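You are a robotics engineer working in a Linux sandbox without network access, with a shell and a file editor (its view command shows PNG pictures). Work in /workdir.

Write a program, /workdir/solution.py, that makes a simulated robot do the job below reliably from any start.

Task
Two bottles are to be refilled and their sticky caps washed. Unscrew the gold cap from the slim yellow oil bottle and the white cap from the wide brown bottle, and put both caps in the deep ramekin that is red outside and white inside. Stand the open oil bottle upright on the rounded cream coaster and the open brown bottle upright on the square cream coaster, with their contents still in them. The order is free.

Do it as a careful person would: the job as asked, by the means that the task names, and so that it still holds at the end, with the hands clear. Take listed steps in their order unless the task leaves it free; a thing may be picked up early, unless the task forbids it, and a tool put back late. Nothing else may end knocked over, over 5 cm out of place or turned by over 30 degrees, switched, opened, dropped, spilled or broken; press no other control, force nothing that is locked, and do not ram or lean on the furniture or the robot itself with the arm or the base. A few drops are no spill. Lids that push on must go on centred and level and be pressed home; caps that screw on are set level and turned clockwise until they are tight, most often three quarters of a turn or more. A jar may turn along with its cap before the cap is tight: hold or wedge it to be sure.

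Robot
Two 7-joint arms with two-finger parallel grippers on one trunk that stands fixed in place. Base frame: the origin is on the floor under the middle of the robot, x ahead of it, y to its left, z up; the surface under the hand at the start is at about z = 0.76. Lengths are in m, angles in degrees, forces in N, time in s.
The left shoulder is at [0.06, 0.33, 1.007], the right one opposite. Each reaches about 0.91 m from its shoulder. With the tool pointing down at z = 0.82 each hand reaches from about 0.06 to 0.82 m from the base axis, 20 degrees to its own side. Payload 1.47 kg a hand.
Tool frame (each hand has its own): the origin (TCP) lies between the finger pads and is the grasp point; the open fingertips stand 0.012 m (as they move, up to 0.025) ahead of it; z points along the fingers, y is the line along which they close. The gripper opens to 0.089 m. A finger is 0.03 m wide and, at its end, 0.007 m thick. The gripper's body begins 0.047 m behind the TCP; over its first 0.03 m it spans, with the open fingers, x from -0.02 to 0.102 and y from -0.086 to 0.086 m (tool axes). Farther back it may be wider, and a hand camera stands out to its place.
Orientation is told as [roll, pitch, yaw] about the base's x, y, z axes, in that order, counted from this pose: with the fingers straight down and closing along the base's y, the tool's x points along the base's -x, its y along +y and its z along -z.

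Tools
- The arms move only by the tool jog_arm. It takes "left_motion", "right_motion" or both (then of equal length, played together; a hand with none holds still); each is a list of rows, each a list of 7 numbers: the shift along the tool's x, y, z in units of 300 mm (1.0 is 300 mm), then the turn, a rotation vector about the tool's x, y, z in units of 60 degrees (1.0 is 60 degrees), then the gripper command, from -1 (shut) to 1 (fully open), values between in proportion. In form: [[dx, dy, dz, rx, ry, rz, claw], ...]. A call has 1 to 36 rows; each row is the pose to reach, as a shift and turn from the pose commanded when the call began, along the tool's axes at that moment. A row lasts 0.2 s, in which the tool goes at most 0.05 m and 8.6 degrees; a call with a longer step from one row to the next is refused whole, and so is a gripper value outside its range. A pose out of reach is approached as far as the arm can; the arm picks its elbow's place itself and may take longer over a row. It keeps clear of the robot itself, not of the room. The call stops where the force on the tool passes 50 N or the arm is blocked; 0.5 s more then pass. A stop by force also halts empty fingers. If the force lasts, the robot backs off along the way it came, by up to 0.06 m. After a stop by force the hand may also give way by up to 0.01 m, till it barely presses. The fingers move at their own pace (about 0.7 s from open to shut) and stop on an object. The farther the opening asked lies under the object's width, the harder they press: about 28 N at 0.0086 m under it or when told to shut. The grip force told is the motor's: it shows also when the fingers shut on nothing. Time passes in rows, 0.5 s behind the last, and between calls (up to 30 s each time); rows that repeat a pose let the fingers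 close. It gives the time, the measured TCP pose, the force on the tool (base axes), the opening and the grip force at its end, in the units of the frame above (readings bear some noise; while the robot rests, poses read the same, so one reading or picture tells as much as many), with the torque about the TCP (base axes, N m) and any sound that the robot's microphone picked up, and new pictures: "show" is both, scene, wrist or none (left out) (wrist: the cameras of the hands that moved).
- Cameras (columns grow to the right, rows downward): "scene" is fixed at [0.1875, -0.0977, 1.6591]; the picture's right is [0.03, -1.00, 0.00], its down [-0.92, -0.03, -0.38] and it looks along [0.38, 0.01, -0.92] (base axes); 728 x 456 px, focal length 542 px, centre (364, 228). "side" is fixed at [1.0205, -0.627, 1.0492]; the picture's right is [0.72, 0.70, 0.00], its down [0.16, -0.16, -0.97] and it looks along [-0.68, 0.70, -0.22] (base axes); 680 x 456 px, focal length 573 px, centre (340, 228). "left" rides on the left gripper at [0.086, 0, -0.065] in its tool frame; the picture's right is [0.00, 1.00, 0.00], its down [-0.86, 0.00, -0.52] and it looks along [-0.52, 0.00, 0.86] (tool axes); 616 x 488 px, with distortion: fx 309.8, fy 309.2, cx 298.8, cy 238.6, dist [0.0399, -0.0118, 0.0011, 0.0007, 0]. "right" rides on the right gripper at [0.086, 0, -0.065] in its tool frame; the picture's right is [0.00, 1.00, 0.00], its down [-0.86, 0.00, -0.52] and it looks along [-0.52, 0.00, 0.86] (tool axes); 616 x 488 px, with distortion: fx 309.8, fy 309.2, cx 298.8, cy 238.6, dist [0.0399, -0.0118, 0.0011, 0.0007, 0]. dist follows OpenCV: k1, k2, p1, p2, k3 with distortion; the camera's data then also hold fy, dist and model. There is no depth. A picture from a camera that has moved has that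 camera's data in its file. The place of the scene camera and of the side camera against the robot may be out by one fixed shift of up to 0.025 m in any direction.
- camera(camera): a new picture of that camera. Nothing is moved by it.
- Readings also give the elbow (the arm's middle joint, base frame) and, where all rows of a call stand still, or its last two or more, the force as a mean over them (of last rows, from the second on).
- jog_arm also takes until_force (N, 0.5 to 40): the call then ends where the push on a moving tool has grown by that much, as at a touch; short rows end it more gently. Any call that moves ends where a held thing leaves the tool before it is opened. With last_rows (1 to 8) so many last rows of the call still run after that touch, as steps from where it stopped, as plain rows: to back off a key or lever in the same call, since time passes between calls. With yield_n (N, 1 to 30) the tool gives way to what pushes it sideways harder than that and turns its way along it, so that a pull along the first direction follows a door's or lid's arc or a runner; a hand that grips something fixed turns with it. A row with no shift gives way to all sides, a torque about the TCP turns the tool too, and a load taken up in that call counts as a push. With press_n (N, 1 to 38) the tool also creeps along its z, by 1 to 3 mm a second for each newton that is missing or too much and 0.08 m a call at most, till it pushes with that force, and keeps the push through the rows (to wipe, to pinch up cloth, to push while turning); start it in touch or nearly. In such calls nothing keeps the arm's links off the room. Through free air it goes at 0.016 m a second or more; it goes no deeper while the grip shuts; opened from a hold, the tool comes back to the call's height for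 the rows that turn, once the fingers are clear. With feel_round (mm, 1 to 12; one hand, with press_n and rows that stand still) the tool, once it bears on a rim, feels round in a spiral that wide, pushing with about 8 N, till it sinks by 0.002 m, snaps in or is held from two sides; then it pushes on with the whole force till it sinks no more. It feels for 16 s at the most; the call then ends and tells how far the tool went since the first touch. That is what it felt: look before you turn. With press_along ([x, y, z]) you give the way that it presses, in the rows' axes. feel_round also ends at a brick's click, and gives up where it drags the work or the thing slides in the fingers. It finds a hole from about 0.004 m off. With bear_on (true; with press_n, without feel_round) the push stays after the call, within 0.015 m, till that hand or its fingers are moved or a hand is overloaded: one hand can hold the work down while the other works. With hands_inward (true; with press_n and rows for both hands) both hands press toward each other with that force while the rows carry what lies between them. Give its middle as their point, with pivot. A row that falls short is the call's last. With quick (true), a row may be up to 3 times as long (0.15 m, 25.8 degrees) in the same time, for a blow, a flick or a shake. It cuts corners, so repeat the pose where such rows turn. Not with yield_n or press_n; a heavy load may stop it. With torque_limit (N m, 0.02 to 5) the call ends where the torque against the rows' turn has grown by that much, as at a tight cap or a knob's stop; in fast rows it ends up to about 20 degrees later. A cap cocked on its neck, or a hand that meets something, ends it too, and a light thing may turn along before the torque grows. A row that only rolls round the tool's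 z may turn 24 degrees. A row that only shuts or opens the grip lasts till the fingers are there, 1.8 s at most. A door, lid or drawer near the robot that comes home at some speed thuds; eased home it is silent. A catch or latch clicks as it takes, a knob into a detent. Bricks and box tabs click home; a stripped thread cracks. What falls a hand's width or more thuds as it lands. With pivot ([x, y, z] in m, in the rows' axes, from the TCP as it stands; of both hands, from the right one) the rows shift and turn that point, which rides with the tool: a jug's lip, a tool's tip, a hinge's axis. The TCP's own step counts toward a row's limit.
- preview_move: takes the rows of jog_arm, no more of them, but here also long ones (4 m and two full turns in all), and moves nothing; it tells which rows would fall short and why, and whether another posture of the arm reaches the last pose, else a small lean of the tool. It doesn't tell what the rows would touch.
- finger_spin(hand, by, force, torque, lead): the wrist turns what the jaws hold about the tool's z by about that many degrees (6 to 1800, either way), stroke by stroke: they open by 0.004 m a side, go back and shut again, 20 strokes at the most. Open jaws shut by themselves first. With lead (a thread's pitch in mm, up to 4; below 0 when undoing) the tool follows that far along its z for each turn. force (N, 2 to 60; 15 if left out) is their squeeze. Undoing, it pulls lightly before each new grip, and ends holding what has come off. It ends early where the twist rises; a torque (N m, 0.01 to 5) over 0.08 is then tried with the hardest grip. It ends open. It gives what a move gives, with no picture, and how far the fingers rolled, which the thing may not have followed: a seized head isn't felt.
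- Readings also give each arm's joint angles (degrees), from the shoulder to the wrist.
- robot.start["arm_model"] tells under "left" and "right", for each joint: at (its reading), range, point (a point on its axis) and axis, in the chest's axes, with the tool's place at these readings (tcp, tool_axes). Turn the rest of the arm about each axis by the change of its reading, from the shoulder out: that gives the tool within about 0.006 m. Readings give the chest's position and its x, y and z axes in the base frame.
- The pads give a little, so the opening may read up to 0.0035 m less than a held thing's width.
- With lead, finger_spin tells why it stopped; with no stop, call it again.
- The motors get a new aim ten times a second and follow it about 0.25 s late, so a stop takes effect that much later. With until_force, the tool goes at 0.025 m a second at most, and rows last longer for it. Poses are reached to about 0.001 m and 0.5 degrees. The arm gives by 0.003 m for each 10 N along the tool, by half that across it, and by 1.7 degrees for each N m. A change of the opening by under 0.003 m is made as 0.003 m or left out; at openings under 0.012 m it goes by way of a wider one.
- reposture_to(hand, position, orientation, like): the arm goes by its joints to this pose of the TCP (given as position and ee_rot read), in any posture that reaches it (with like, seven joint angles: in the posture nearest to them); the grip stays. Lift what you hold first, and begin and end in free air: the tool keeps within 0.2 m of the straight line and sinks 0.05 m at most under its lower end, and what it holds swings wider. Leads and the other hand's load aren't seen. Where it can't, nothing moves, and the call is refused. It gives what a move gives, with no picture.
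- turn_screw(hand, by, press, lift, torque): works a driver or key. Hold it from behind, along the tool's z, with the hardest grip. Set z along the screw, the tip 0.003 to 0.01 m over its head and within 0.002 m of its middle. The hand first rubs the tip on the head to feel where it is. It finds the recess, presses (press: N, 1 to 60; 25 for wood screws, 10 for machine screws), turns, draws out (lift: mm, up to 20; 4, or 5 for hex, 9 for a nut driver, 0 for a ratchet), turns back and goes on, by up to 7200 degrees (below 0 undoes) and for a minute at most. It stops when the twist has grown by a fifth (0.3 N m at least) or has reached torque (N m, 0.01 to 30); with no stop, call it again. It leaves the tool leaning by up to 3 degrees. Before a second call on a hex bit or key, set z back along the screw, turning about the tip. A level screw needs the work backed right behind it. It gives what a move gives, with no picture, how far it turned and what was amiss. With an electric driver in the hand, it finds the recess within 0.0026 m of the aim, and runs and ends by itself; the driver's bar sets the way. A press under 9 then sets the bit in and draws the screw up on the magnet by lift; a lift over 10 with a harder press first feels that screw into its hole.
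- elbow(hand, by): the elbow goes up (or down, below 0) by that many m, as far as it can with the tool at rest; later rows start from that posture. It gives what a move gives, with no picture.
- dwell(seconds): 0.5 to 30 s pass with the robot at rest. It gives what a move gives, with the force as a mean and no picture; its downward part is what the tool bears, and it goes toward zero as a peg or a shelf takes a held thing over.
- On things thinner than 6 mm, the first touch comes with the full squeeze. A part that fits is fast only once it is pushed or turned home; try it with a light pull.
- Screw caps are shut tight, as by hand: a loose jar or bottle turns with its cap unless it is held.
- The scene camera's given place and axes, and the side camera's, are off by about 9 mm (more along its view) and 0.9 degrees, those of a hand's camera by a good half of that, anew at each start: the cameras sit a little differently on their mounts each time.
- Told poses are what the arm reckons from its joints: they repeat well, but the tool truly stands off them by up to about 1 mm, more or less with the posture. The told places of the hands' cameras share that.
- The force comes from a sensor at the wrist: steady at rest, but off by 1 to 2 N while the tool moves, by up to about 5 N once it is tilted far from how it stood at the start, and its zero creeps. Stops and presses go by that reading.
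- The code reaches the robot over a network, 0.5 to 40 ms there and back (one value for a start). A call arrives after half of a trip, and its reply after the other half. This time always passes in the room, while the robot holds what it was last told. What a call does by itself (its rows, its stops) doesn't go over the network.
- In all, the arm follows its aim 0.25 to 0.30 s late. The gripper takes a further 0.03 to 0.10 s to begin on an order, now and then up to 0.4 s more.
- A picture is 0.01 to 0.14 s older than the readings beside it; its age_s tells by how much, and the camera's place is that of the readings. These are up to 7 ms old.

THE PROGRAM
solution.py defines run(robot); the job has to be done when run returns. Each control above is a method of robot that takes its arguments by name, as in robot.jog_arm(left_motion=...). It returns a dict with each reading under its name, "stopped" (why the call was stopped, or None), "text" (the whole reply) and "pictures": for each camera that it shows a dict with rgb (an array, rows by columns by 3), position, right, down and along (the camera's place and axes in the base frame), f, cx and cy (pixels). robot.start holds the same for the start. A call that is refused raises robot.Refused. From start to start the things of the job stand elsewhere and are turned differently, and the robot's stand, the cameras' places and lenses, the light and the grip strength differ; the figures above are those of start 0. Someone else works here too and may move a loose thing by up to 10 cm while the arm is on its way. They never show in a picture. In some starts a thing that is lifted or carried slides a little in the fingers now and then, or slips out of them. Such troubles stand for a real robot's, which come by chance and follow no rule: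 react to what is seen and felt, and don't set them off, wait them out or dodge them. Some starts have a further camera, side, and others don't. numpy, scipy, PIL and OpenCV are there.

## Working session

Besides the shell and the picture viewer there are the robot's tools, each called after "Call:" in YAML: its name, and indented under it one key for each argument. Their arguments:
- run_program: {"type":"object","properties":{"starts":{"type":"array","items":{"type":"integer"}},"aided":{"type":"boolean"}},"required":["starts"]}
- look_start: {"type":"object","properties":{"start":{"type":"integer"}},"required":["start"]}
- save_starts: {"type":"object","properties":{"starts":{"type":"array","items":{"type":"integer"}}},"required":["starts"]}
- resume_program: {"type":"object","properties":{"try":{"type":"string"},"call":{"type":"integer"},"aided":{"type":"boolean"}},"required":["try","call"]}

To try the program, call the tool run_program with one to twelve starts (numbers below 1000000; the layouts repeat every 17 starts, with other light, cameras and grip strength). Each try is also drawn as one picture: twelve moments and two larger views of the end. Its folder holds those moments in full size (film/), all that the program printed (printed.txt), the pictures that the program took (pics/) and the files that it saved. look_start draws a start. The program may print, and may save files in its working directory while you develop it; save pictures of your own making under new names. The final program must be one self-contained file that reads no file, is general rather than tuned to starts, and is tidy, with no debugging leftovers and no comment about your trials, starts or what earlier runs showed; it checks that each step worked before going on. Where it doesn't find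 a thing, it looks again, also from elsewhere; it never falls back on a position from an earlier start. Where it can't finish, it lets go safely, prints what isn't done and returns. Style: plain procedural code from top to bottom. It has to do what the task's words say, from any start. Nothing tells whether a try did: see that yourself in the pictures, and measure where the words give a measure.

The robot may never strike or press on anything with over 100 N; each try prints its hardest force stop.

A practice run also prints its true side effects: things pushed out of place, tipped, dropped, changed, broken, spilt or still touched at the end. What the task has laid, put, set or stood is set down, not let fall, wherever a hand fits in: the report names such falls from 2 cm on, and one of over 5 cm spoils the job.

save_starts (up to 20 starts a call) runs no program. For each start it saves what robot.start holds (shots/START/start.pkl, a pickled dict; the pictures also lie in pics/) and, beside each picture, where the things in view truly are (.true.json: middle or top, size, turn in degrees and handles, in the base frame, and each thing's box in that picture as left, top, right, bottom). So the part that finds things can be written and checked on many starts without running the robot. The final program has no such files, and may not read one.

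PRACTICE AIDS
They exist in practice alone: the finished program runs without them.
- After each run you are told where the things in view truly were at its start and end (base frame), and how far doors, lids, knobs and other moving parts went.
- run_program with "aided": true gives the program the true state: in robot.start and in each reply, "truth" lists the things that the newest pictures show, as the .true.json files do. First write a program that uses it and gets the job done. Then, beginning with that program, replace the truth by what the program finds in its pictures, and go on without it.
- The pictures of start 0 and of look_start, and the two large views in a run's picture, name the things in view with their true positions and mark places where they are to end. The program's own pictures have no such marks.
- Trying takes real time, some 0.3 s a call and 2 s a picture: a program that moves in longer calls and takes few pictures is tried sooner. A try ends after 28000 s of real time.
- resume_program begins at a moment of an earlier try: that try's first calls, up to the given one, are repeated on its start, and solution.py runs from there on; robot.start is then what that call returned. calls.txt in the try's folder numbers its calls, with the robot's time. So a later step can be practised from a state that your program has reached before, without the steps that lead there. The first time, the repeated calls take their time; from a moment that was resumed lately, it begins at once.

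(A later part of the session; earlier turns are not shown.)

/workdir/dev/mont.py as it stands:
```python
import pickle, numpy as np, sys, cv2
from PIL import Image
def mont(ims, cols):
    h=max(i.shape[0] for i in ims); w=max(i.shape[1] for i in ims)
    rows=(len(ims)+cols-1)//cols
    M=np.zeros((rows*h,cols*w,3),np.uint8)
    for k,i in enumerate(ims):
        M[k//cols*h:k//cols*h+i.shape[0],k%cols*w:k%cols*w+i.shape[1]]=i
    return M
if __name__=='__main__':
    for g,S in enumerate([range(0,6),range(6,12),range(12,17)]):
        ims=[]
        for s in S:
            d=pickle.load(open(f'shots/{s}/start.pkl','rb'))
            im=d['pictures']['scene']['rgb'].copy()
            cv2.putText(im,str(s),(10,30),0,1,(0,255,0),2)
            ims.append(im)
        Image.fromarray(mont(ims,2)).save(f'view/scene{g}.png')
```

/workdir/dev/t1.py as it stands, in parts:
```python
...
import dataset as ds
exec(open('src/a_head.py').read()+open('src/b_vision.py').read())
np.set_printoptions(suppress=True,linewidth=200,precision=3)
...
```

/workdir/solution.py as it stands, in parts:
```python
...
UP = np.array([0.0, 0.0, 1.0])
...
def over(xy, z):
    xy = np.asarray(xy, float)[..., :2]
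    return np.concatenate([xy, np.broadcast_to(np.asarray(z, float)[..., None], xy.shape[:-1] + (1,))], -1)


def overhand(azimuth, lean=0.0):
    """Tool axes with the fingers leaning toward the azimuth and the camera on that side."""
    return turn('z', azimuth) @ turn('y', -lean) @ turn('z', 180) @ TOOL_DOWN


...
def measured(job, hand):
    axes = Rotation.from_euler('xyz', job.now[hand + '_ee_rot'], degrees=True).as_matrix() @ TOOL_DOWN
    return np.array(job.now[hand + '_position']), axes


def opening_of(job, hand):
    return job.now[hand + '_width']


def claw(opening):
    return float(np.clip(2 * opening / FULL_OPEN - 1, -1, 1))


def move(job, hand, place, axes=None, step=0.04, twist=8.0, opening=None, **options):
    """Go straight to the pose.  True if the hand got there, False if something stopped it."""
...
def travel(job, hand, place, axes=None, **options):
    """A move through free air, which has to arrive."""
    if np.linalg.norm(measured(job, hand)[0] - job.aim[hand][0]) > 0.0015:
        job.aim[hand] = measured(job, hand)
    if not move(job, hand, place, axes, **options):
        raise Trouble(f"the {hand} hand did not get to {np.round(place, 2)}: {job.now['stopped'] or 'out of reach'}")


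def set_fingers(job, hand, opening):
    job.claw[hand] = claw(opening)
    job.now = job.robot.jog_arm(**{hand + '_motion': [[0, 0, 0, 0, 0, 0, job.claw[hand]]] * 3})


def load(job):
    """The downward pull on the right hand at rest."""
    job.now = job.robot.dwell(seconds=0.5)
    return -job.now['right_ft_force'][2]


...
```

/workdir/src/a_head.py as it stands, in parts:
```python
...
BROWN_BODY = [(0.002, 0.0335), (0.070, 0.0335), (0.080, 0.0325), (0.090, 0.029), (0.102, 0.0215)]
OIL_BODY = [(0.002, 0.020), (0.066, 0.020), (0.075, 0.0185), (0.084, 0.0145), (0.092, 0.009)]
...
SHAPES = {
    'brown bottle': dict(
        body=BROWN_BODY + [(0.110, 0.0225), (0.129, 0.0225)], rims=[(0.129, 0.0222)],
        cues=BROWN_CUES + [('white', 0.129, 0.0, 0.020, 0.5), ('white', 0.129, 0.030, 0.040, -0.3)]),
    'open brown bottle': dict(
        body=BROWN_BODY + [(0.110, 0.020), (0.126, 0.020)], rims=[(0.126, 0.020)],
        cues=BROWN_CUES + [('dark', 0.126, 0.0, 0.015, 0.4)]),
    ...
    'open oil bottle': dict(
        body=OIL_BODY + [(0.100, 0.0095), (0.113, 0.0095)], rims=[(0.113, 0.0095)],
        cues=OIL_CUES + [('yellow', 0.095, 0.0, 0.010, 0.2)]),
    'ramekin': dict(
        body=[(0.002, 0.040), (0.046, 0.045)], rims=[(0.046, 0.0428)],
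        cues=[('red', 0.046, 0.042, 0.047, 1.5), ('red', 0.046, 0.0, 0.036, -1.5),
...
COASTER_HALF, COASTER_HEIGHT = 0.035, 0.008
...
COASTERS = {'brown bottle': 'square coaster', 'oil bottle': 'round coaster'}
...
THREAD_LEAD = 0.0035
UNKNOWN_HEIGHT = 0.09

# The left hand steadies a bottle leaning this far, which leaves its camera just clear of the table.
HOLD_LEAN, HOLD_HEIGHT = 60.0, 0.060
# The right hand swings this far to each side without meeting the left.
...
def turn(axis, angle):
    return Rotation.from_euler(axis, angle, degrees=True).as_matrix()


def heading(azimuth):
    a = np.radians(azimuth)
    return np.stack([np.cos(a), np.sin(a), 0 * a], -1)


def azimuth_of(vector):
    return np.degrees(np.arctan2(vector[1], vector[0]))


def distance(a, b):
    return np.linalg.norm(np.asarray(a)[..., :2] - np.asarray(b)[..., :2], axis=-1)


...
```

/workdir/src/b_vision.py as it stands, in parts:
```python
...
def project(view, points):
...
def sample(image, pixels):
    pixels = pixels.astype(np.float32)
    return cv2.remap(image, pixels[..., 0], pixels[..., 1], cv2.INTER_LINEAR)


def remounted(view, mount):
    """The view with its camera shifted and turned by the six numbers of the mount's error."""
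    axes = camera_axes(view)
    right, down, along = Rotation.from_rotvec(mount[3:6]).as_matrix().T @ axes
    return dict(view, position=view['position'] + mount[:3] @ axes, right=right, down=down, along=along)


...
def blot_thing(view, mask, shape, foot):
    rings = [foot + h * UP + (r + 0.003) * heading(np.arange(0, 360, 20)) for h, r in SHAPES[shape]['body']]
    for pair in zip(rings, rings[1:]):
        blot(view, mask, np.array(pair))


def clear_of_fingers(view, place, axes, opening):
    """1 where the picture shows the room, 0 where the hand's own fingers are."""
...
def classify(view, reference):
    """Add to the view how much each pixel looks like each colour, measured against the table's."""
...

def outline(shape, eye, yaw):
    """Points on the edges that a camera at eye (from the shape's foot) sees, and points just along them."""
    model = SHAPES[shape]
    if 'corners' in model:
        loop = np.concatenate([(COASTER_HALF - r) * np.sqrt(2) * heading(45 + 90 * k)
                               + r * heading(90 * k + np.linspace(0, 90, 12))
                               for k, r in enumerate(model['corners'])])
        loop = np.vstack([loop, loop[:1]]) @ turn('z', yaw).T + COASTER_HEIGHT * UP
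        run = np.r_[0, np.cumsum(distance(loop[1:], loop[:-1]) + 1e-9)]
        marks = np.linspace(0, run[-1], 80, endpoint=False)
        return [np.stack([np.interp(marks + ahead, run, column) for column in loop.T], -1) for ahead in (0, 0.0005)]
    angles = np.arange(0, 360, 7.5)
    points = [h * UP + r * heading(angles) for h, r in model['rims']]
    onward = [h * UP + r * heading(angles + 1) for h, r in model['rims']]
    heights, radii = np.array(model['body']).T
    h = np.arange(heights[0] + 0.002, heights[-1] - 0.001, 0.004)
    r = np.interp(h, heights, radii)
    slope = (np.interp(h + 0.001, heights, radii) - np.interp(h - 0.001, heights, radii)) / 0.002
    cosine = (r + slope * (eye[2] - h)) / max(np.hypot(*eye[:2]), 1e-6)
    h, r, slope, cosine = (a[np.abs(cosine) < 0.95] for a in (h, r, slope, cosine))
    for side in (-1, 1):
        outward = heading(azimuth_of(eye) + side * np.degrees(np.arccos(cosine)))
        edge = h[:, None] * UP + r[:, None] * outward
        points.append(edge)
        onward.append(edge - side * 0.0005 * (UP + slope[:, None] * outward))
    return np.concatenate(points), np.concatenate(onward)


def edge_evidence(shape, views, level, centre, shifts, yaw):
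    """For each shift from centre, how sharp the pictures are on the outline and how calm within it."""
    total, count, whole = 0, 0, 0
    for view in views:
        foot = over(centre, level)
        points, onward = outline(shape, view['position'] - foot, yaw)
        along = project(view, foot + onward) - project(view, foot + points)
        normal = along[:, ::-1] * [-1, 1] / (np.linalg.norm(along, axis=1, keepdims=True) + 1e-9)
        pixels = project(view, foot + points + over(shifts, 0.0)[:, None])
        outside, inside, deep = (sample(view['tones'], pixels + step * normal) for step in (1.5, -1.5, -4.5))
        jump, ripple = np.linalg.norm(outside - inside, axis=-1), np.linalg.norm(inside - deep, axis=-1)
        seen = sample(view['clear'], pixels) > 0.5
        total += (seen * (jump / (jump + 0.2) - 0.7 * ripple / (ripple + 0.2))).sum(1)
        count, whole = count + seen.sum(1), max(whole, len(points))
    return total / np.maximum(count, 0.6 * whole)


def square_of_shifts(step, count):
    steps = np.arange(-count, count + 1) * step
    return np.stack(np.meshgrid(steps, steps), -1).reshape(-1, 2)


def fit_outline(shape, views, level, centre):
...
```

```bash
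cd /workdir && cat > dev/exp1.py <<'EOF'

def run(robot):
    start = robot.start
    job = SimpleNamespace(robot=robot, now=start, arms=start.get('arm_model'), chest=np.array(start['chest position']),
                          table=0.76, claw={'left': 1.0, 'right': 1.0}, places={}, held=None, opened=set(), washed=set())
    job.aim = {hand: measured(job, hand) for hand in ('left', 'right')}
    R=lambda:[t['centre'] for t in job.now.get('truth',[]) if t['name']=='ramekin']
    xy=np.array([0.4935,-0.1405])
    ax=overhand(23)
    travel(job,'right',over(xy,0.9),ax,opening=0.04)
    for w in (0.058,0.055,0.052,0.049,0.046):
        travel(job,'right',over(xy,0.835),ax,opening=0.03,step=0.01)
        set_fingers(job,'right',w)
        move(job,'right',over(xy,0.79),step=0.0013,until_force=2)
        p=job.now['right_position']; f=load(job)
        travel(job,'right',job.aim['right'][0]+0.005*UP,step=0.003)
        print(w,opening_of(job,'right'),p,f,'up:',load(job),R())
        travel(job,'right',job.aim['right'][0]-0.004*UP,step=0.003)
        set_fingers(job,'right',0.03)
    travel(job,'right',over(xy,0.805),ax,step=0.01); set_fingers(job,'right',0.049)
    job.now=robot.jog_arm(right_motion=[[0,0,0,0,0,0,job.claw['right']]],show='wrist')
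    travel(job,'right',over(xy,0.9),ax,opening=0.03,step=0.01)
    travel(job,'right',np.array([0.86,-0.46,1.03]),overhand(-45,45),opening=0.049)
    robot.camera(camera='side')
EOF
cat src/*.py dev/exp1.py > solution.py
```

```text
(no output)
```

Call:
resume_program:
  try: "006_start0"
  call: 15
  aided: true

```text
start 0: the program ran to its end; ended at 91 s after 47 calls; force stops 0; side effects: none; picture: runs/009_start0/film.png
truly, at the start (base frame, m): oil bottle middle [0.621, 0.071, 0.816], turned -26.0 degrees; lid middle [0.621, 0.071, 0.868], turned -26.0 degrees; ramekin middle [0.494, -0.141, 0.783], turned -24.0 degrees; vitamin bottle middle [0.722, 0.059, 0.823], turned -96.0 degrees; lid middle [0.722, 0.059, 0.88], turned -96.0 degrees; round clay coaster middle [0.69, -0.223, 0.764], turned -30.0 degrees; square clay coaster middle [0.473, -0.269, 0.764], turned 164.0 degrees; used paper towel middle [0.394, 0.247, 0.765], its own corners [[0.346, 0.277, 0.763], [0.392, 0.19, 0.765], [0.442, 0.216, 0.763], [0.397, 0.304, 0.764]], 100% lying open; wheel speed dial middle [0.462, 0.331, 0.799], turned to 0.0 degrees (shut 0.0, open 180.0); used paper towel middle [0.384, 0.271, 0.77], its own corners [[0.34, 0.333, 0.769], [0.402, 0.195, 0.768], [0.429, 0.209, 0.771], [0.367, 0.347, 0.771]], 90% lying open; wheel head middle [0.458, 0.396, 0.841], turned -90.0 degrees; clear plastic film middle [0.438, 0.051, 0.773], its own corners [[0.354, 0.121, 0.76], [0.341, 0.001, 0.76], [0.522, -0.019, 0.76], [0.536, 0.098, 0.76]], 99% lying open; cardboard box middle [0.476, 0.336, 0.801], turned -71.0 degrees; clay mould tube middle [0.571, 0.245, 0.784], turned -90.0 degrees; clear parts tray middle [0.436, 0.045, 0.769], turned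 -90.0 degrees; splash pan middle [0.458, 0.396, 0.827], turned -79.0 degrees
truly, at the end (base frame, m): oil bottle middle [0.621, 0.071, 0.816], turned -26.0 degrees; lid middle [0.621, 0.071, 0.868], turned -26.0 degrees; ramekin middle [0.494, -0.14, 0.783], turned -24.0 degrees; vitamin bottle middle [0.722, 0.059, 0.823], turned -96.0 degrees; lid middle [0.722, 0.059, 0.88], turned -96.0 degrees; round clay coaster middle [0.69, -0.223, 0.764], turned -30.0 degrees; square clay coaster middle [0.473, -0.269, 0.764], turned 164.0 degrees; wheel head middle [0.458, 0.396, 0.841], turned -90.0 degrees; splash pan middle [0.458, 0.396, 0.827], turned -79.0 degrees; power station light key middle [0.443, 0.616, 0.867], slid to -0.0 (shut 0.0, open 0.002); mini pottery wheel middle [0.458, 0.396, 0.796], turned -79.0 degrees; power station AC key middle [0.445, 0.642, 0.867], slid to -0.0 (shut 0.0, open 0.002); wheel speed dial middle [0.462, 0.331, 0.799], turned to 0.0 degrees (shut 0.0, open 180.0); smeared foil scrap middle [0.341, 0.379, 0.764], its own corners [[0.319, 0.407, 0.763], [0.325, 0.347, 0.763], [0.363, 0.351, 0.763], [0.357, 0.411, 0.763]], 100% lying open; clay comb middle [0.39, 0.394, 0.764], turned -90.0 degrees; power station handle middle [0.543, 0.67, 0.964], turned to 80.0 degrees (shut 0.0, open 90.0)
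truly, parts that move: wheel speed dial turns from 0 (shut) to 180 (open) degrees: 0 at the start, 0 to 0 on the way, 0 at the end; power station light key slides from 0 (shut) to 2 (open) mm: -0 at the start, -0 to -0 on the way, -0 at the end; power station AC key slides from 0 (shut) to 2 (open) mm: -0 at the start, -0 to -0 on the way, -0 at the end; power station handle turns from 0 (shut) to 90 (open) degrees: 80 at the start, 80 to 80 on the way, 80 at the end
0.058 0.0577 [0.4923, -0.1401, 0.8266] -0.3 up: -0.0 [[0.494, -0.141, 0.783]]
0.055 0.0548 [0.4935, -0.1402, 0.8202] -0.3 up: -0.1 [[0.494, -0.141, 0.783]]
0.052 0.0516 [0.4933, -0.1405, 0.8207] -0.4 up: -0.1 [[0.494, -0.141, 0.783]]
0.049 0.0487 [0.4936, -0.1412, 0.8055] 0.5 up: -0.0 [[0.494, -0.141, 0.783]]
0.046 0.0455 [0.4937, -0.1405, 0.7912] -0.2 up: 0.1 [[0.494, -0.141, 0.783]]
```

```bash
cd /workdir && ls runs/009_start0/pics && python3 - <<'EOF'
import glob,numpy as np,cv2,sys
sys.path.insert(0,'dev')
from mont import mont
from PIL import Image
fs=sorted(glob.glob('runs/009_start0/pics/*.png'))
r=[f for f in fs if 'right' in f][-1]; s=[f for f in fs if 'side' in f][-1]
Image.fromarray(mont([np.array(Image.open(f).convert('RGB')) for f in (r,s)],2)).save('view/a.png')
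EOF
```

```text
074_right.json
074_right.png
078_side.json
078_side.png
```

View /workdir/view/a.png

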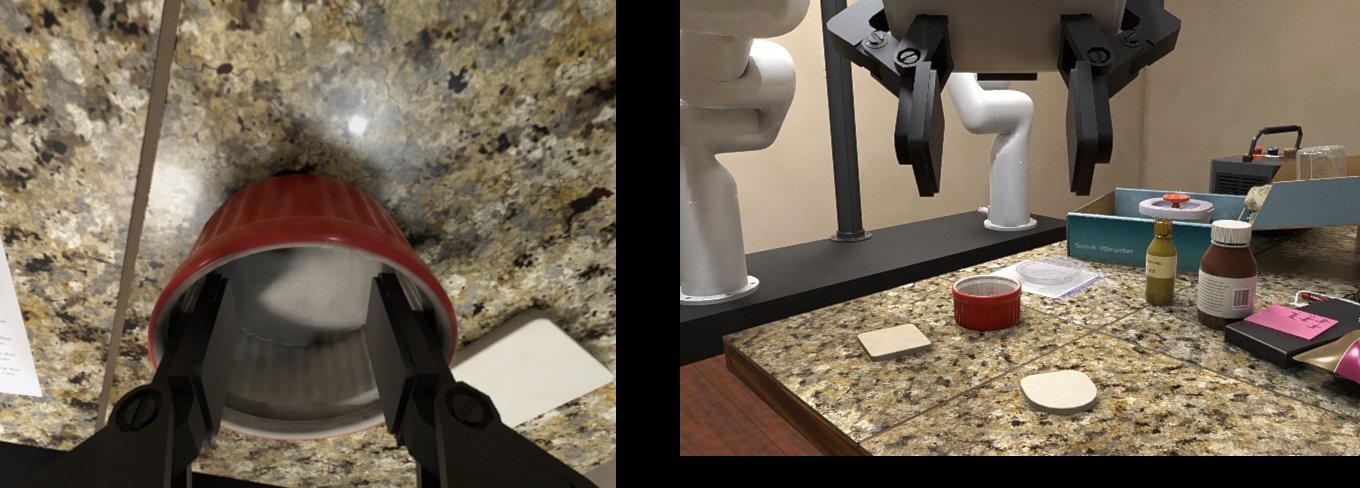

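```bash
cd /workdir && cat > dev/data.py <<'EOF'
import pickle,glob,sys,numpy as np,cv2,types
src=''.join(open(f).read() for f in sorted(glob.glob('/workdir/src/*.py')))
S=types.ModuleType('S'); exec(src,S.__dict__)
def load(run):
    d=pickle.load(open(run+'/views.pkl','rb'))
    d['run']=run
    return d
def view_of(d,e,held=True):
    v=dict(e['view']); v['rgb']=cv2.imdecode(e['jpg'],1)
    v['clear']=S.clear_of_fingers(v,*e['pose'],e['width'])
    v=S.classify(S.remounted(v,d['mount']),d['reference'])
    if e['held'] and held:
        S.blot_thing(v,v['clear'],e['held'][0],e['pose'][0]+e['pose'][1]@e['held'][1])
    return v
HALF={'brown bottle':0.063,'oil bottle':0.0563,'ramekin':0.023,'white cap':0.0095,'gold cap':0.008,'square coaster':0.004,'round coaster':0.004}
def foot(e,n):
    t=e['truth'][n]; return np.array(t['centre'])-[0,0,HALF[n]]
def crop(v,p,size=90,out=270):
    u=S.project(v,p)
    M=np.array([[out/size/2,0,out/2-u[0]*out/size/2],[0,out/size/2,out/2-u[1]*out/size/2]])
    return cv2.warpAffine(v['rgb'],M,(out,out),flags=cv2.INTER_CUBIC),lambda P:S.project(v,P)@M[:,:2].T+M[:,2]
EOF
python3 - <<'EOF'
import sys; sys.path.insert(0,'dev')
from data import *
from mont import mont
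from PIL import Image
ims=[]
for name in ('brown bottle','oil bottle'):
  k=0
  for r in sorted(glob.glob('runs/008*')):
    d=load(r)
    for e in d['views']:
        if name in e['opened'] and not e['held']:
            v=view_of(d,e); f=foot(e,name)
            u=S.project(v,f+[0,0,.1])
            if np.linalg.norm(f[:2]-e['pose'][0][:2])>0.1: continue
            size=v['f']*0.06/np.linalg.norm(v['position']-f-[0,0,.1])
            im,pr=crop(v,f+[0,0,.09],size,300)
            pts,_=S.outline('open '+name,v['position']-f,0)
            for q in pr(f+pts): cv2.circle(im,tuple(int(round(a)) for a in q),1,(0,255,0),-1)
            if k<8 and (name!='brown bottle' or e['n']%2 or k<3): ims.append(im); k+=1
Image.fromarray(mont(ims,4)).save('view/a.png')
EOF
```

```text
(no output)
```

View /workdir/view/a.png

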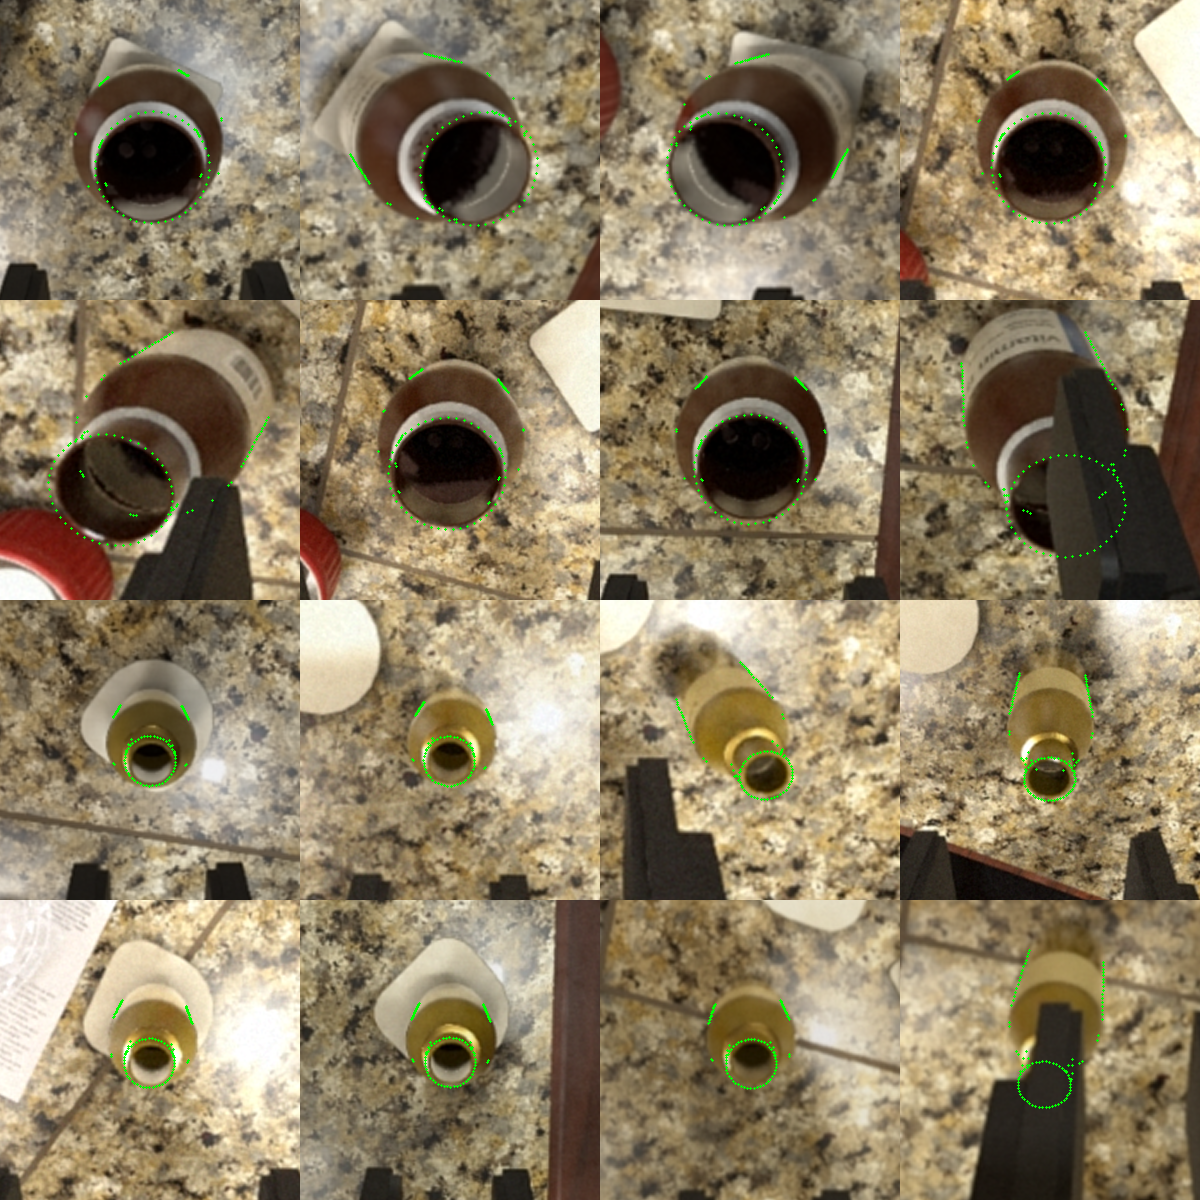

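```bash
cd /workdir && python3 - <<'EOF'
p='src/b_vision.py'; s=open(p).read()
a=s.index("def outline("); b=s.index("def edge_evidence")
s=s[:a]+'''def spaced(line, count):
    """Points evenly spread along a line, and points just ahead of them."""
    run = np.r_[0, np.cumsum(distance(line[1:], line[:-1]) + 1e-9)]
    marks = (np.arange(count) + 0.5) / count * run[-1]
    return [np.stack([np.interp(marks + ahead, run, column) for column in line.T], -1) for ahead in (0, 0.0005)]


def outline(shape, eye, yaw):
    """Points on the edges that a camera at eye (from the shape's foot) sees, and points just along them."""
    model = SHAPES[shape]
    if 'corners' in model:
        loop = np.concatenate([(COASTER_HALF - r) * np.sqrt(2) * heading(45 + 90 * k)
                               + r * heading(90 * k + np.linspace(0, 90, 12))
                               for k, r in enumerate(model['corners'])])
        return spaced(np.vstack([loop, loop[:1]]) @ turn('z', yaw).T + COASTER_HEIGHT * UP, 80)
    # Seen from the eye, each slice of a turned shape covers a disc of the table.
    heights, radii = np.array(model['body']).T
    h = np.linspace(heights[0], heights[-1], 130)
    gain = eye[2] / (eye[2] - h)
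    middles, sizes = np.hypot(*eye[:2]) * (gain - 1), np.interp(h, heights, radii) * gain
    far, near = (middles + sizes).max(), (middles - sizes).min()
    along = near + (far - near) * (1 - np.cos(np.linspace(0, np.pi, 120))) / 2
    widths = np.sqrt(np.maximum(sizes ** 2 - (along[:, None] - middles) ** 2, 0))
    half = np.c_[along, -widths.max(1), h[widths.argmax(1)]][1:-1]
    edges = [spaced(np.vstack([half, half[::-1] * [1, -1, 1], half[:1]]), 72)]
    for level, radius in model['rims']:
        grown = eye[2] / (eye[2] - level)
        ring = radius * grown * heading(np.linspace(0, 360, 73)) + [np.hypot(*eye[:2]) * (grown - 1), 0, level]
        points, onward = spaced(ring, 40)
        hidden = (np.hypot(points[:, :1] - middles, points[:, 1:2]) < sizes)[:, h > level + 0.002].any(1)
        edges.append((points[~hidden], onward[~hidden]))
    points, onward = (np.concatenate(part) for part in zip(*edges))
    frame = turn('z', azimuth_of(-eye))
    return [eye + (over(p @ frame.T, 0.0) - eye) * (1 - points[:, 2:] / eye[2]) for p in (points, onward)]


'''+s[b:]
open(p,'w').write(s)
EOF
cat > dev/fitdims.py <<'EOF'
import sys; sys.path.insert(0,'dev')
from data import *
from mont import mont
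from PIL import Image
from scipy.optimize import minimize
def collect(runs,name,opened,maxn=24):
    out=[]
    for r in runs:
        d=load(r)
        for e in d['views'][7:]:
            if (name in e['opened'])!=opened or (e['held'] and name in e['held'][0]): continue
            f=foot(e,name)
            if np.linalg.norm(f[:2]-e['pose'][0][:2])>0.1 or abs(e['truth'][name]['tilt'])>2: continue
            v=view_of(d,e); u=S.project(v,f+[0,0,.09])
            if not(60<u[0]<550 and 60<u[1]<330): continue
            f[2]+=d['table']-0.76
            out.append(({k:x for k,x in v.items() if k not in('colours',)},f))
    return out[::max(1,len(out)//maxn)]
if __name__=='__main__':
    runs=sorted(glob.glob('runs/008*')); ims=[]
    for name,opened in (('brown bottle',0),('brown bottle',1),('oil bottle',0),('oil bottle',1),('ramekin',0)):
        shape=('open ' if opened else '')+name
        D=collect(runs,name,bool(opened))
        R=[S.fit_outline(shape,[v],f[2],f[:2]) for v,f in D]
        print(shape,len(D),'edges',np.round(sorted(r[1] for r in R),2)[::2],'err',np.round(sorted(1000*np.linalg.norm(r[0]-f[:2]) for r,(v,f) in zip(R,D)),1)[::2])
        for (v,f),r in list(zip(D,R))[1::2][:4]:
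            if name=='ramekin': break
            f=np.r_[r[0],f[2]]
            size=v['f']*0.06/np.linalg.norm(v['position']-f-[0,0,.1])
            im,pr=crop(v,f+[0,0,.09],size,300)
            for q in pr(f+S.outline(shape,v['position']-f,0)[0]): cv2.circle(im,tuple(int(round(a)) for a in q),1,(0,255,0),-1)
            ims.append(im)
    Image.fromarray(mont(ims,4)).save('view/a.png')
EOF
python3 dev/fitdims.py
```

```text
brown bottle 16 edges [0.34 0.36 0.4  0.4  0.41 0.41 0.42 0.46] err [0.3 0.3 0.4 0.7 0.7 1.1 1.3 1.3]
open brown bottle 16 edges [0.2  0.22 0.23 0.24 0.24 0.25 0.25 0.27] err [0.  0.4 0.9 1.8 2.5 4.5 6.  9.5]
oil bottle 20 edges [0.14 0.25 0.26 0.27 0.28 0.28 0.28 0.29 0.31 0.31] err [0.3 0.4 0.7 0.9 0.9 1.1 1.2 1.3 2.8 3.4]
open oil bottle 10 edges [0.11 0.24 0.25 0.26 0.29] err [1.5 2.1 3.  9.1 9.6]
ramekin 9 edges [0.29 0.3  0.31 0.32 0.32] err [0.7 0.9 1.1 1.3 2.7]
```

View /workdir/view/a.png

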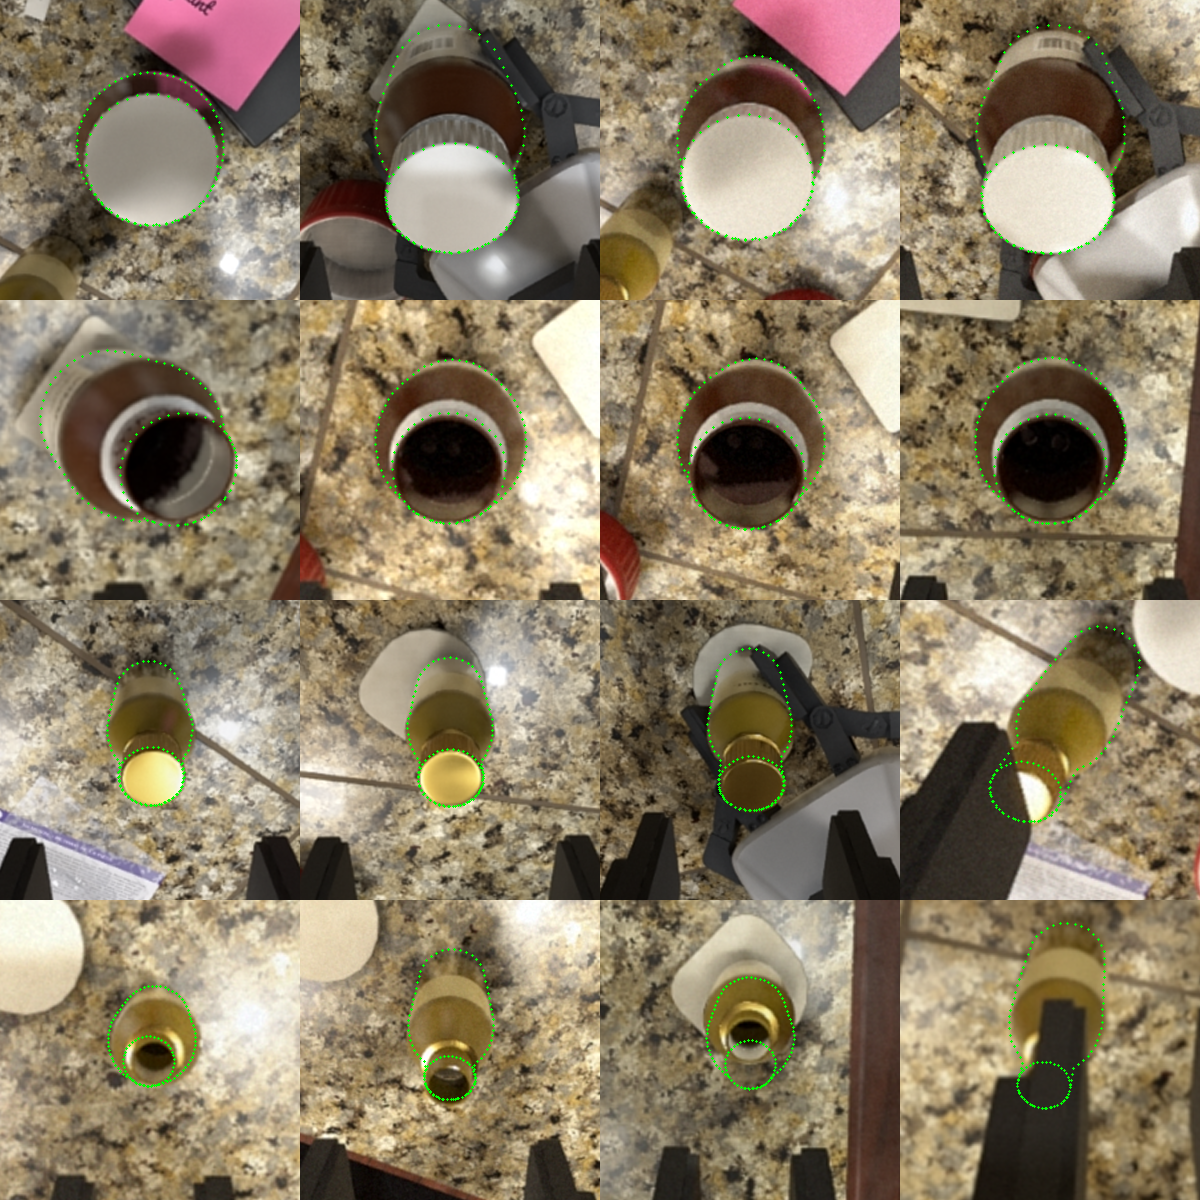

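```bash
cd /workdir && cat > dev/scan.py <<'EOF'
import sys; sys.path.insert(0,'dev')
from fitdims import *
runs=sorted(glob.glob('runs/008*'))
sh=S.square_of_shifts(0.0005,3)
def score(shape,D): return np.mean([S.edge_evidence(shape,[v],f[2],f[:2],sh,0).max() for v,f in D])
def tune(shape,D,make,p,steps):
    def f(p): S.SHAPES[shape].update(make(*p)); return score(shape,D)
    best=f(p); print(shape,'start',round(best,3))
    for it in range(3):
        for i in range(len(p)):
            for k in (-3,-2,-1,1,2,3):
                q=list(p); q[i]+=k*steps[i]/(1+it); s=f(q)
                if s>best+1e-4: best,p=s,q
    f(p); print(np.round(p,4).tolist(),round(best,3))
    R=[S.fit_outline(shape,[v],f[2],f[:2]) for v,f in D]
    print('  edges',np.round(sorted(r[1] for r in R),2)[::2],'err',np.round(sorted(1000*np.linalg.norm(r[0]-f[:2]) for r,(v,f) in zip(R,D)),1)[::-2])
D=collect(runs,'brown bottle',True)
tune('open brown bottle',D,lambda R,r2,r3,rh,rr,nr,rim,lh:dict(body=[(0.002,R),(0.070,R),(0.080,r2),(0.090,r3),(0.102,0.0215),(rh,rr),(rh+.001,nr),(0.126,nr)],rims=[(0.126,rim),(rh,rr),(lh,R)]),[0.0335,0.0325,0.029,0.108,0.022,0.019,0.019,0.062],[.0004,.0005,.001,.001,.0004,.0004,.0004,.002])
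D=collect(runs,'oil bottle',True)
tune('open oil bottle',D,lambda R,r2,r3,rh,rr,nr,rim,lh:dict(body=[(0.002,R),(0.066,R),(0.075,r2),(0.084,r3),(0.092,0.009),(rh,rr),(rh+.001,nr),(0.113,nr)],rims=[(0.113,rim),(rh,rr),(lh,R)]),[0.02,0.0185,0.0145,0.098,0.0115,0.0095,0.009,0.055],[.0004,.0005,.001,.001,.0004,.0004,.0004,.002])
D=collect(runs,'oil bottle',False)
tune('oil bottle',D,lambda R,r2,r3,cr,rim,lh:dict(body=[(0.002,R),(0.066,R),(0.075,r2),(0.084,r3),(0.092,0.009),(0.1,cr),(0.116,cr)],rims=[(0.116,rim),(lh,R)]),[0.02,0.0185,0.0145,0.012,0.0118,0.055],[.0004,.0005,.001,.0003,.0003,.002])
D=collect(runs,'brown bottle',False)
tune('brown bottle',D,lambda R,r2,r3,cr,rim,lh:dict(body=[(0.002,R),(0.070,R),(0.080,r2),(0.090,r3),(0.102,0.0215),(0.11,cr),(0.129,cr)],rims=[(0.129,rim),(lh,R)]),[0.0335,0.0325,0.029,0.0225,0.0222,0.062],[.0004,.0005,.001,.0003,.0003,.002])
D=collect(runs,'ramekin',False)
tune('ramekin',D,lambda r0,r1,h1,r2,rim:dict(body=[(0.002,r0),(h1,r1),(0.044,r2)],rims=[(0.046,rim)]),[0.040,0.043,0.034,0.045,0.0428],[.0007,.0007,.002,.0004,.0004])
EOF
python3 dev/scan.py; grep -h -A4 "> pick_bottle" runs/008_start[13]/log.txt | grep -c x; grep -h -B1 "< pick_bottle" runs/008*/log.txt | grep -o "w 0.0[0-9]* [0-9.]*"
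```

```text
open brown bottle start 0.258
[0.0291, 0.0321, 0.0265, 0.1067, 0.0232, 0.0172, 0.0173, 0.062] 0.375
  edges [0.27 0.34 0.37 0.37 0.38 0.38 0.43 0.43] err [2.  1.2 1.1 0.9 0.7 0.7 0.7 0. ]
open oil bottle start 0.209
[0.0187, 0.0185, 0.0145, 0.0963, 0.0125, 0.0072, 0.0073, 0.073] 0.315
  edges [0.12 0.32 0.34 0.34 0.36] err [2.  1.5 0.9 0.9 0.8]
oil bottle start 0.25
[0.0182, 0.018, 0.015, 0.01, 0.01, 0.073] 0.359
  edges [0.22 0.32 0.35 0.36 0.37 0.37 0.37 0.38 0.39 0.41] err [2.6 1.5 1.5 1.1 1.1 0.9 0.8 0.7 0.6 0.4]
brown bottle start 0.375
[0.0292, 0.0318, 0.0295, 0.0219, 0.0218, 0.0553] 0.476
  edges [0.43 0.45 0.45 0.46 0.47 0.49 0.51 0.53] err [1.7 1.3 1.1 0.9 0.8 0.6 0.4 0.3]
ramekin start 0.32
[0.0382, 0.0419, 0.034, 0.0432, 0.043] 0.426
  edges [0.41 0.42 0.43 0.44 0.45] err [1.9 1.8 1.5 0.9 0.7]
0
w 0.0441 27.8
w 0.0235 27.9
w 0.0235 27.9
w 0.0441 27.7
w 0.0384 28.0
w 0.0236 27.5
w 0.0182 28.1
w 0.0444 27.5
w 0.0388 27.3
w 0.0237 27.7
w 0.0445 27.3
w 0.0387 27.7
w 0.0231 28.2
w 0.0179 28.2
```

```bash
cd /workdir && python3 - <<'EOF'
p='src/b_vision.py'; s=open(p).read()
s=s.replace("for step in (1.5, -1.5, -4.5))","for step in PROBES)")
open(p,'w').write(s)
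p='src/a_head.py'; s=open(p).read()
s=s.replace("UNKNOWN_HEIGHT = 0.09\n","UNKNOWN_HEIGHT = 0.09\n# An edge is probed this many pixels outside it, inside it and deep inside it.\nPROBES = (1.5, -1.5, -4.5)\n")
s=s.replace("""        body=BROWN_BODY + [(0.110, 0.020), (0.126, 0.020)], rims=[(0.126, 0.020)],""","""        body=BROWN_BODY + [(0.107, 0.023), (0.108, 0.0192), (0.126, 0.0192)], rims=[(0.126, 0.018), (0.107, 0.0235)],""")
s=s.replace("""        body=OIL_BODY + [(0.100, 0.0095), (0.113, 0.0095)], rims=[(0.113, 0.0095)],""","""        body=OIL_BODY + [(0.096, 0.012), (0.097, 0.009), (0.113, 0.009)], rims=[(0.113, 0.008), (0.096, 0.0128)],""")
open(p,'w').write(s)
EOF
cat > dev/scan2.py <<'EOF'
import sys; sys.path.insert(0,'dev')
from fitdims import *
runs=sorted(glob.glob('runs/008*'))
DD={('open ' if o else '')+n:collect(runs,n,bool(o)) for n,o in (('brown bottle',0),('brown bottle',1),('oil bottle',0),('oil bottle',1),('ramekin',0))}
rng=np.random.default_rng(0)
for P in ((1.5,-1.5,-4.5),(1,-2,-5),(0.5,-2.5,-5.5),(1.5,-2.5,-5),(1.5,-3,-5),(2,-3,-5.5)):
    S.PROBES=P; print(P)
    for shape,D in DD.items():
        R=[S.fit_outline(shape,[v],f[2],f[:2]+rng.uniform(-.003,.003,2)) for v,f in D]
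        N=[S.fit_outline(shape,[v],f[2],f[:2]+0.045*S.heading(rng.uniform(0,360))[:2])[1] for v,f in D]
        print('  %-18s'%shape,'edges',np.round(np.percentile([r[1] for r in R],[0,20,50]),2),'null',np.round(np.percentile(N,[50,100]),2),'err',np.round(np.percentile([1000*np.linalg.norm(r[0]-f[:2]) for r,(v,f) in zip(R,D)],[50,80,100]),1))
EOF
python3 dev/scan2.py
```

```text
(1.5, -1.5, -4.5)
  brown bottle       edges [0.34 0.36 0.41] null [0.17 0.22] err [0.7 1.3 1.5]
  open brown bottle  edges [0.2  0.29 0.32] null [0.16 0.21] err [1.3 1.6 2.5]
  oil bottle         edges [0.14 0.26 0.28] null [0.19 0.22] err [1.  1.3 3.3]
  open oil bottle    edges [0.09 0.24 0.28] null [0.17 0.21] err [ 1.3  1.9 10.2]
  ramekin            edges [0.29 0.29 0.31] null [0.13 0.15] err [0.9 1.3 2.8]
(1, -2, -5)
  brown bottle       edges [0.37 0.42 0.44] null [0.16 0.19] err [0.8 1.2 1.8]
  open brown bottle  edges [0.2  0.33 0.34] null [0.16 0.19] err [1.  1.4 2.4]
  oil bottle         edges [0.15 0.29 0.32] null [0.18 0.22] err [1.  1.3 1.8]
  open oil bottle    edges [0.09 0.27 0.29] null [0.18 0.2 ] err [1.2 1.6 1.6]
  ramekin            edges [0.3  0.31 0.32] null [0.12 0.17] err [1.9 2.6 2.9]
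(0.5, -2.5, -5.5)
  brown bottle       edges [0.39 0.43 0.45] null [0.17 0.2 ] err [0.8 1.2 1.9]
  open brown bottle  edges [0.22 0.33 0.35] null [0.17 0.19] err [1.1 1.4 2. ]
  oil bottle         edges [0.16 0.31 0.34] null [0.17 0.23] err [0.9 1.1 1.5]
  open oil bottle    edges [0.12 0.28 0.29] null [0.19 0.25] err [ 1.   1.5 12.1]
  ramekin            edges [0.33 0.33 0.34] null [0.12 0.17] err [1.6 2.  3.2]
(1.5, -2.5, -5)
  brown bottle       edges [0.46 0.5  0.53] null [0.23 0.27] err [0.8 1.2 1.7]
  open brown bottle  edges [0.25 0.39 0.41] null [0.23 0.28] err [1.  1.2 2.2]
  oil bottle         edges [0.2  0.37 0.39] null [0.25 0.29] err [1.  1.2 3.8]
  open oil bottle    edges [0.17 0.34 0.36] null [0.24 0.29] err [ 1.3  1.6 14.9]
  ramekin            edges [0.37 0.37 0.38] null [0.2  0.25] err [1.4 1.8 3.3]
(1.5, -3, -5)
  brown bottle       edges [0.51 0.54 0.56] null [0.28 0.31] err [0.8 1.1 1.4]
  open brown bottle  edges [0.29 0.43 0.45] null [0.28 0.31] err [1.  1.5 1.8]
  oil bottle         edges [0.24 0.43 0.46] null [0.29 0.34] err [0.9 1.2 3.8]
  open oil bottle    edges [0.17 0.38 0.4 ] null [0.31 0.33] err [1.1 1.9 9. ]
  ramekin            edges [0.4  0.41 0.42] null [0.23 0.27] err [1.7 2.2 3. ]
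(2, -3, -5.5)
  brown bottle       edges [0.51 0.54 0.56] null [0.26 0.3 ] err [0.8 1.1 1.5]
  open brown bottle  edges [0.27 0.41 0.43] null [0.28 0.32] err [1.  1.5 5.2]
  oil bottle         edges [0.23 0.41 0.43] null [0.29 0.34] err [0.9 1.2 3.9]
  open oil bottle    edges [0.2  0.35 0.38] null [0.27 0.3 ] err [ 1.2  2.2 12.6]
  ramekin            edges [0.38 0.39 0.39] null [0.22 0.23] err [1.5 1.8 2. ]
```

```bash
cd /workdir && sed -i 's/^PROBES = .*/PROBES = (1.0, -2.0, -5.0)/; s/body=\[(0.002, 0.040), (0.046, 0.045)\], rims=\[(0.046, 0.0428)\]/body=[(0.002, 0.039), (0.034, 0.0425), (0.036, 0.044), (0.046, 0.044)], rims=[(0.046, 0.0433)]/' src/a_head.py && cat > dev/t3.py <<'EOF'
import sys; sys.path.insert(0,'dev')
from fitdims import *
runs=sorted(glob.glob('runs/008*'))
D=collect(runs,'ramekin',False)
R=[S.fit_outline('ramekin',[v],f[2],f[:2]) for v,f in D]
print(np.round([r[1] for r in R],2),np.round([1000*np.linalg.norm(r[0]-f[:2]) for r,(v,f) in zip(R,D)],1))
def cover(v,f,shape,coaster,level):
    m=dict(v,clear=v['clear'].copy()); S.blot_thing(m,m['clear'],shape,f)
    best=[]
    g=S.square_of_shifts(0.002,17)
    for yaw in range(0,90,10):
        pts=S.over(g,0.)@S.turn('z',yaw).T+S.over(f,level+0.008)
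        px=S.project(v,pts)[None]
        c=S.sample(m['clear'],px)[0]>0.5
        best.append((S.sample(v['colours']['plain'],px)[0][c].mean(),S.sample(v['colours']['white'],px)[0][c].mean(),c.mean()))
    return np.round(max(best),2),m
for r in runs:
    d=load(r)
    for e in d['views'][7:]:
        for name,co in S.COASTERS.items():
            f=foot(e,name)
            if e['held'] or np.linalg.norm(f[:2]-e['pose'][0][:2])>0.1 or e['pose'][0][2]<0.99: continue
            v=view_of(d,e); shape=('open ' if name in e['opened'] else '')+name
            c,m=cover(v,f,shape,co,d['table'])
            xy,ed=S.fit_outline(co,[m],d['table'],f[:2])
            print(r[-6:],e['n'],shape,'ON' if f[2]>0.765 else '--',c,round(ed,2),np.round(1000*(xy-foot(e,co)[:2])) if f[2]>0.765 else '')
EOF
python3 dev/t3.py
```

```text
[0.35 0.41 0.35 0.32 0.35 0.33 0.32 0.32 0.3 ] [1.5 0.9 1.5 2.  1.7 2.3 1.2 2.8 2.1]
start0 18 brown bottle -- [0.   0.17 0.04] 0.23 
start0 18 oil bottle -- [0.01 0.28 0.44] 0.23 
start0 36 brown bottle ON [0.16 0.63 0.05] 0.2 [0. 1.]
start0 92 open brown bottle ON [0.18 0.66 0.05] 0.19 [1. 1.]
start0 94 open brown bottle ON [0.02 0.47 0.07] 0.28 [-1.  1.]
start0 96 open brown bottle ON [0.   0.33 0.09] 0.3 [ 1. -1.]
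start0 98 oil bottle -- [0.   0.2  0.42] 0.23 
start0 115 oil bottle ON [0.28 0.7  0.4 ] 0.26 [-7. -8.]
start0 132 oil bottle ON [0.1  0.54 0.4 ] 0.47 [-0.  0.]
start0 187 open oil bottle ON [0.12 0.58 0.43] 0.42 [-1. -0.]
start1 18 brown bottle -- [0.   0.06 0.05] 0.28 
start1 18 oil bottle -- [0.02 0.25 0.42] 0.24 
start1 30 brown bottle -- [0.01 0.21 0.06] 0.19 
start1 85 open brown bottle -- [0.   0.24 0.06] 0.16 
start1 87 open brown bottle -- [0.   0.15 0.07] 0.22 
start1 104 open brown bottle ON [0.22 0.84 0.05] 0.39 [ 0. -1.]
start1 106 oil bottle -- [0.   0.25 0.44] 0.22 
start1 118 oil bottle -- [0.15 0.56 0.41] 0.19 
start1 173 open oil bottle -- [0.14 0.51 0.43] 0.17 
start1 175 open oil bottle -- [0.15 0.59 0.4 ] 0.19 
start1 192 open oil bottle ON [0.37 0.77 0.4 ] 0.48 [-0. -1.]
start2 18 brown bottle -- [0.   0.09 0.05] 0.16 
start2 30 brown bottle -- [0.02 0.18 0.05] 0.18 
start2 85 open brown bottle -- [0.03 0.21 0.05] 0.16 
start2 87 open brown bottle -- [0.   0.06 0.06] 0.2 
start2 104 open brown bottle ON [0.01 0.58 0.07] 0.32 [ 0. -1.]
start2 106 oil bottle -- [0.   0.17 0.43] 0.23 
start2 123 oil bottle ON [0.21 0.74 0.4 ] 0.46 [ 0. -1.]
start2 178 open oil bottle ON [0.2  0.76 0.41] 0.46 [ 0. -1.]
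start3 18 brown bottle -- [0.   0.2  0.03] 0.23 
start3 31 brown bottle -- [0.07 0.21 0.05] 0.16 
start3 86 open brown bottle -- [0.2  0.39 0.05] 0.17 
start3 88 open brown bottle -- [0.   0.08 0.07] 0.19 
start3 105 open brown bottle ON [0.2  0.72 0.05] 0.22 [3. 8.]
start3 107 oil bottle -- [0.02 0.27 0.43] 0.24 
start3 120 oil bottle -- [0.07 0.32 0.41] 0.22 
start3 175 open oil bottle -- [0.05 0.31 0.41] 0.21 
start3 177 open oil bottle -- [0.   0.11 0.32] 0.25 
start3 194 open oil bottle ON [0.12 0.6  0.41] 0.47 [ 0. -1.]
```

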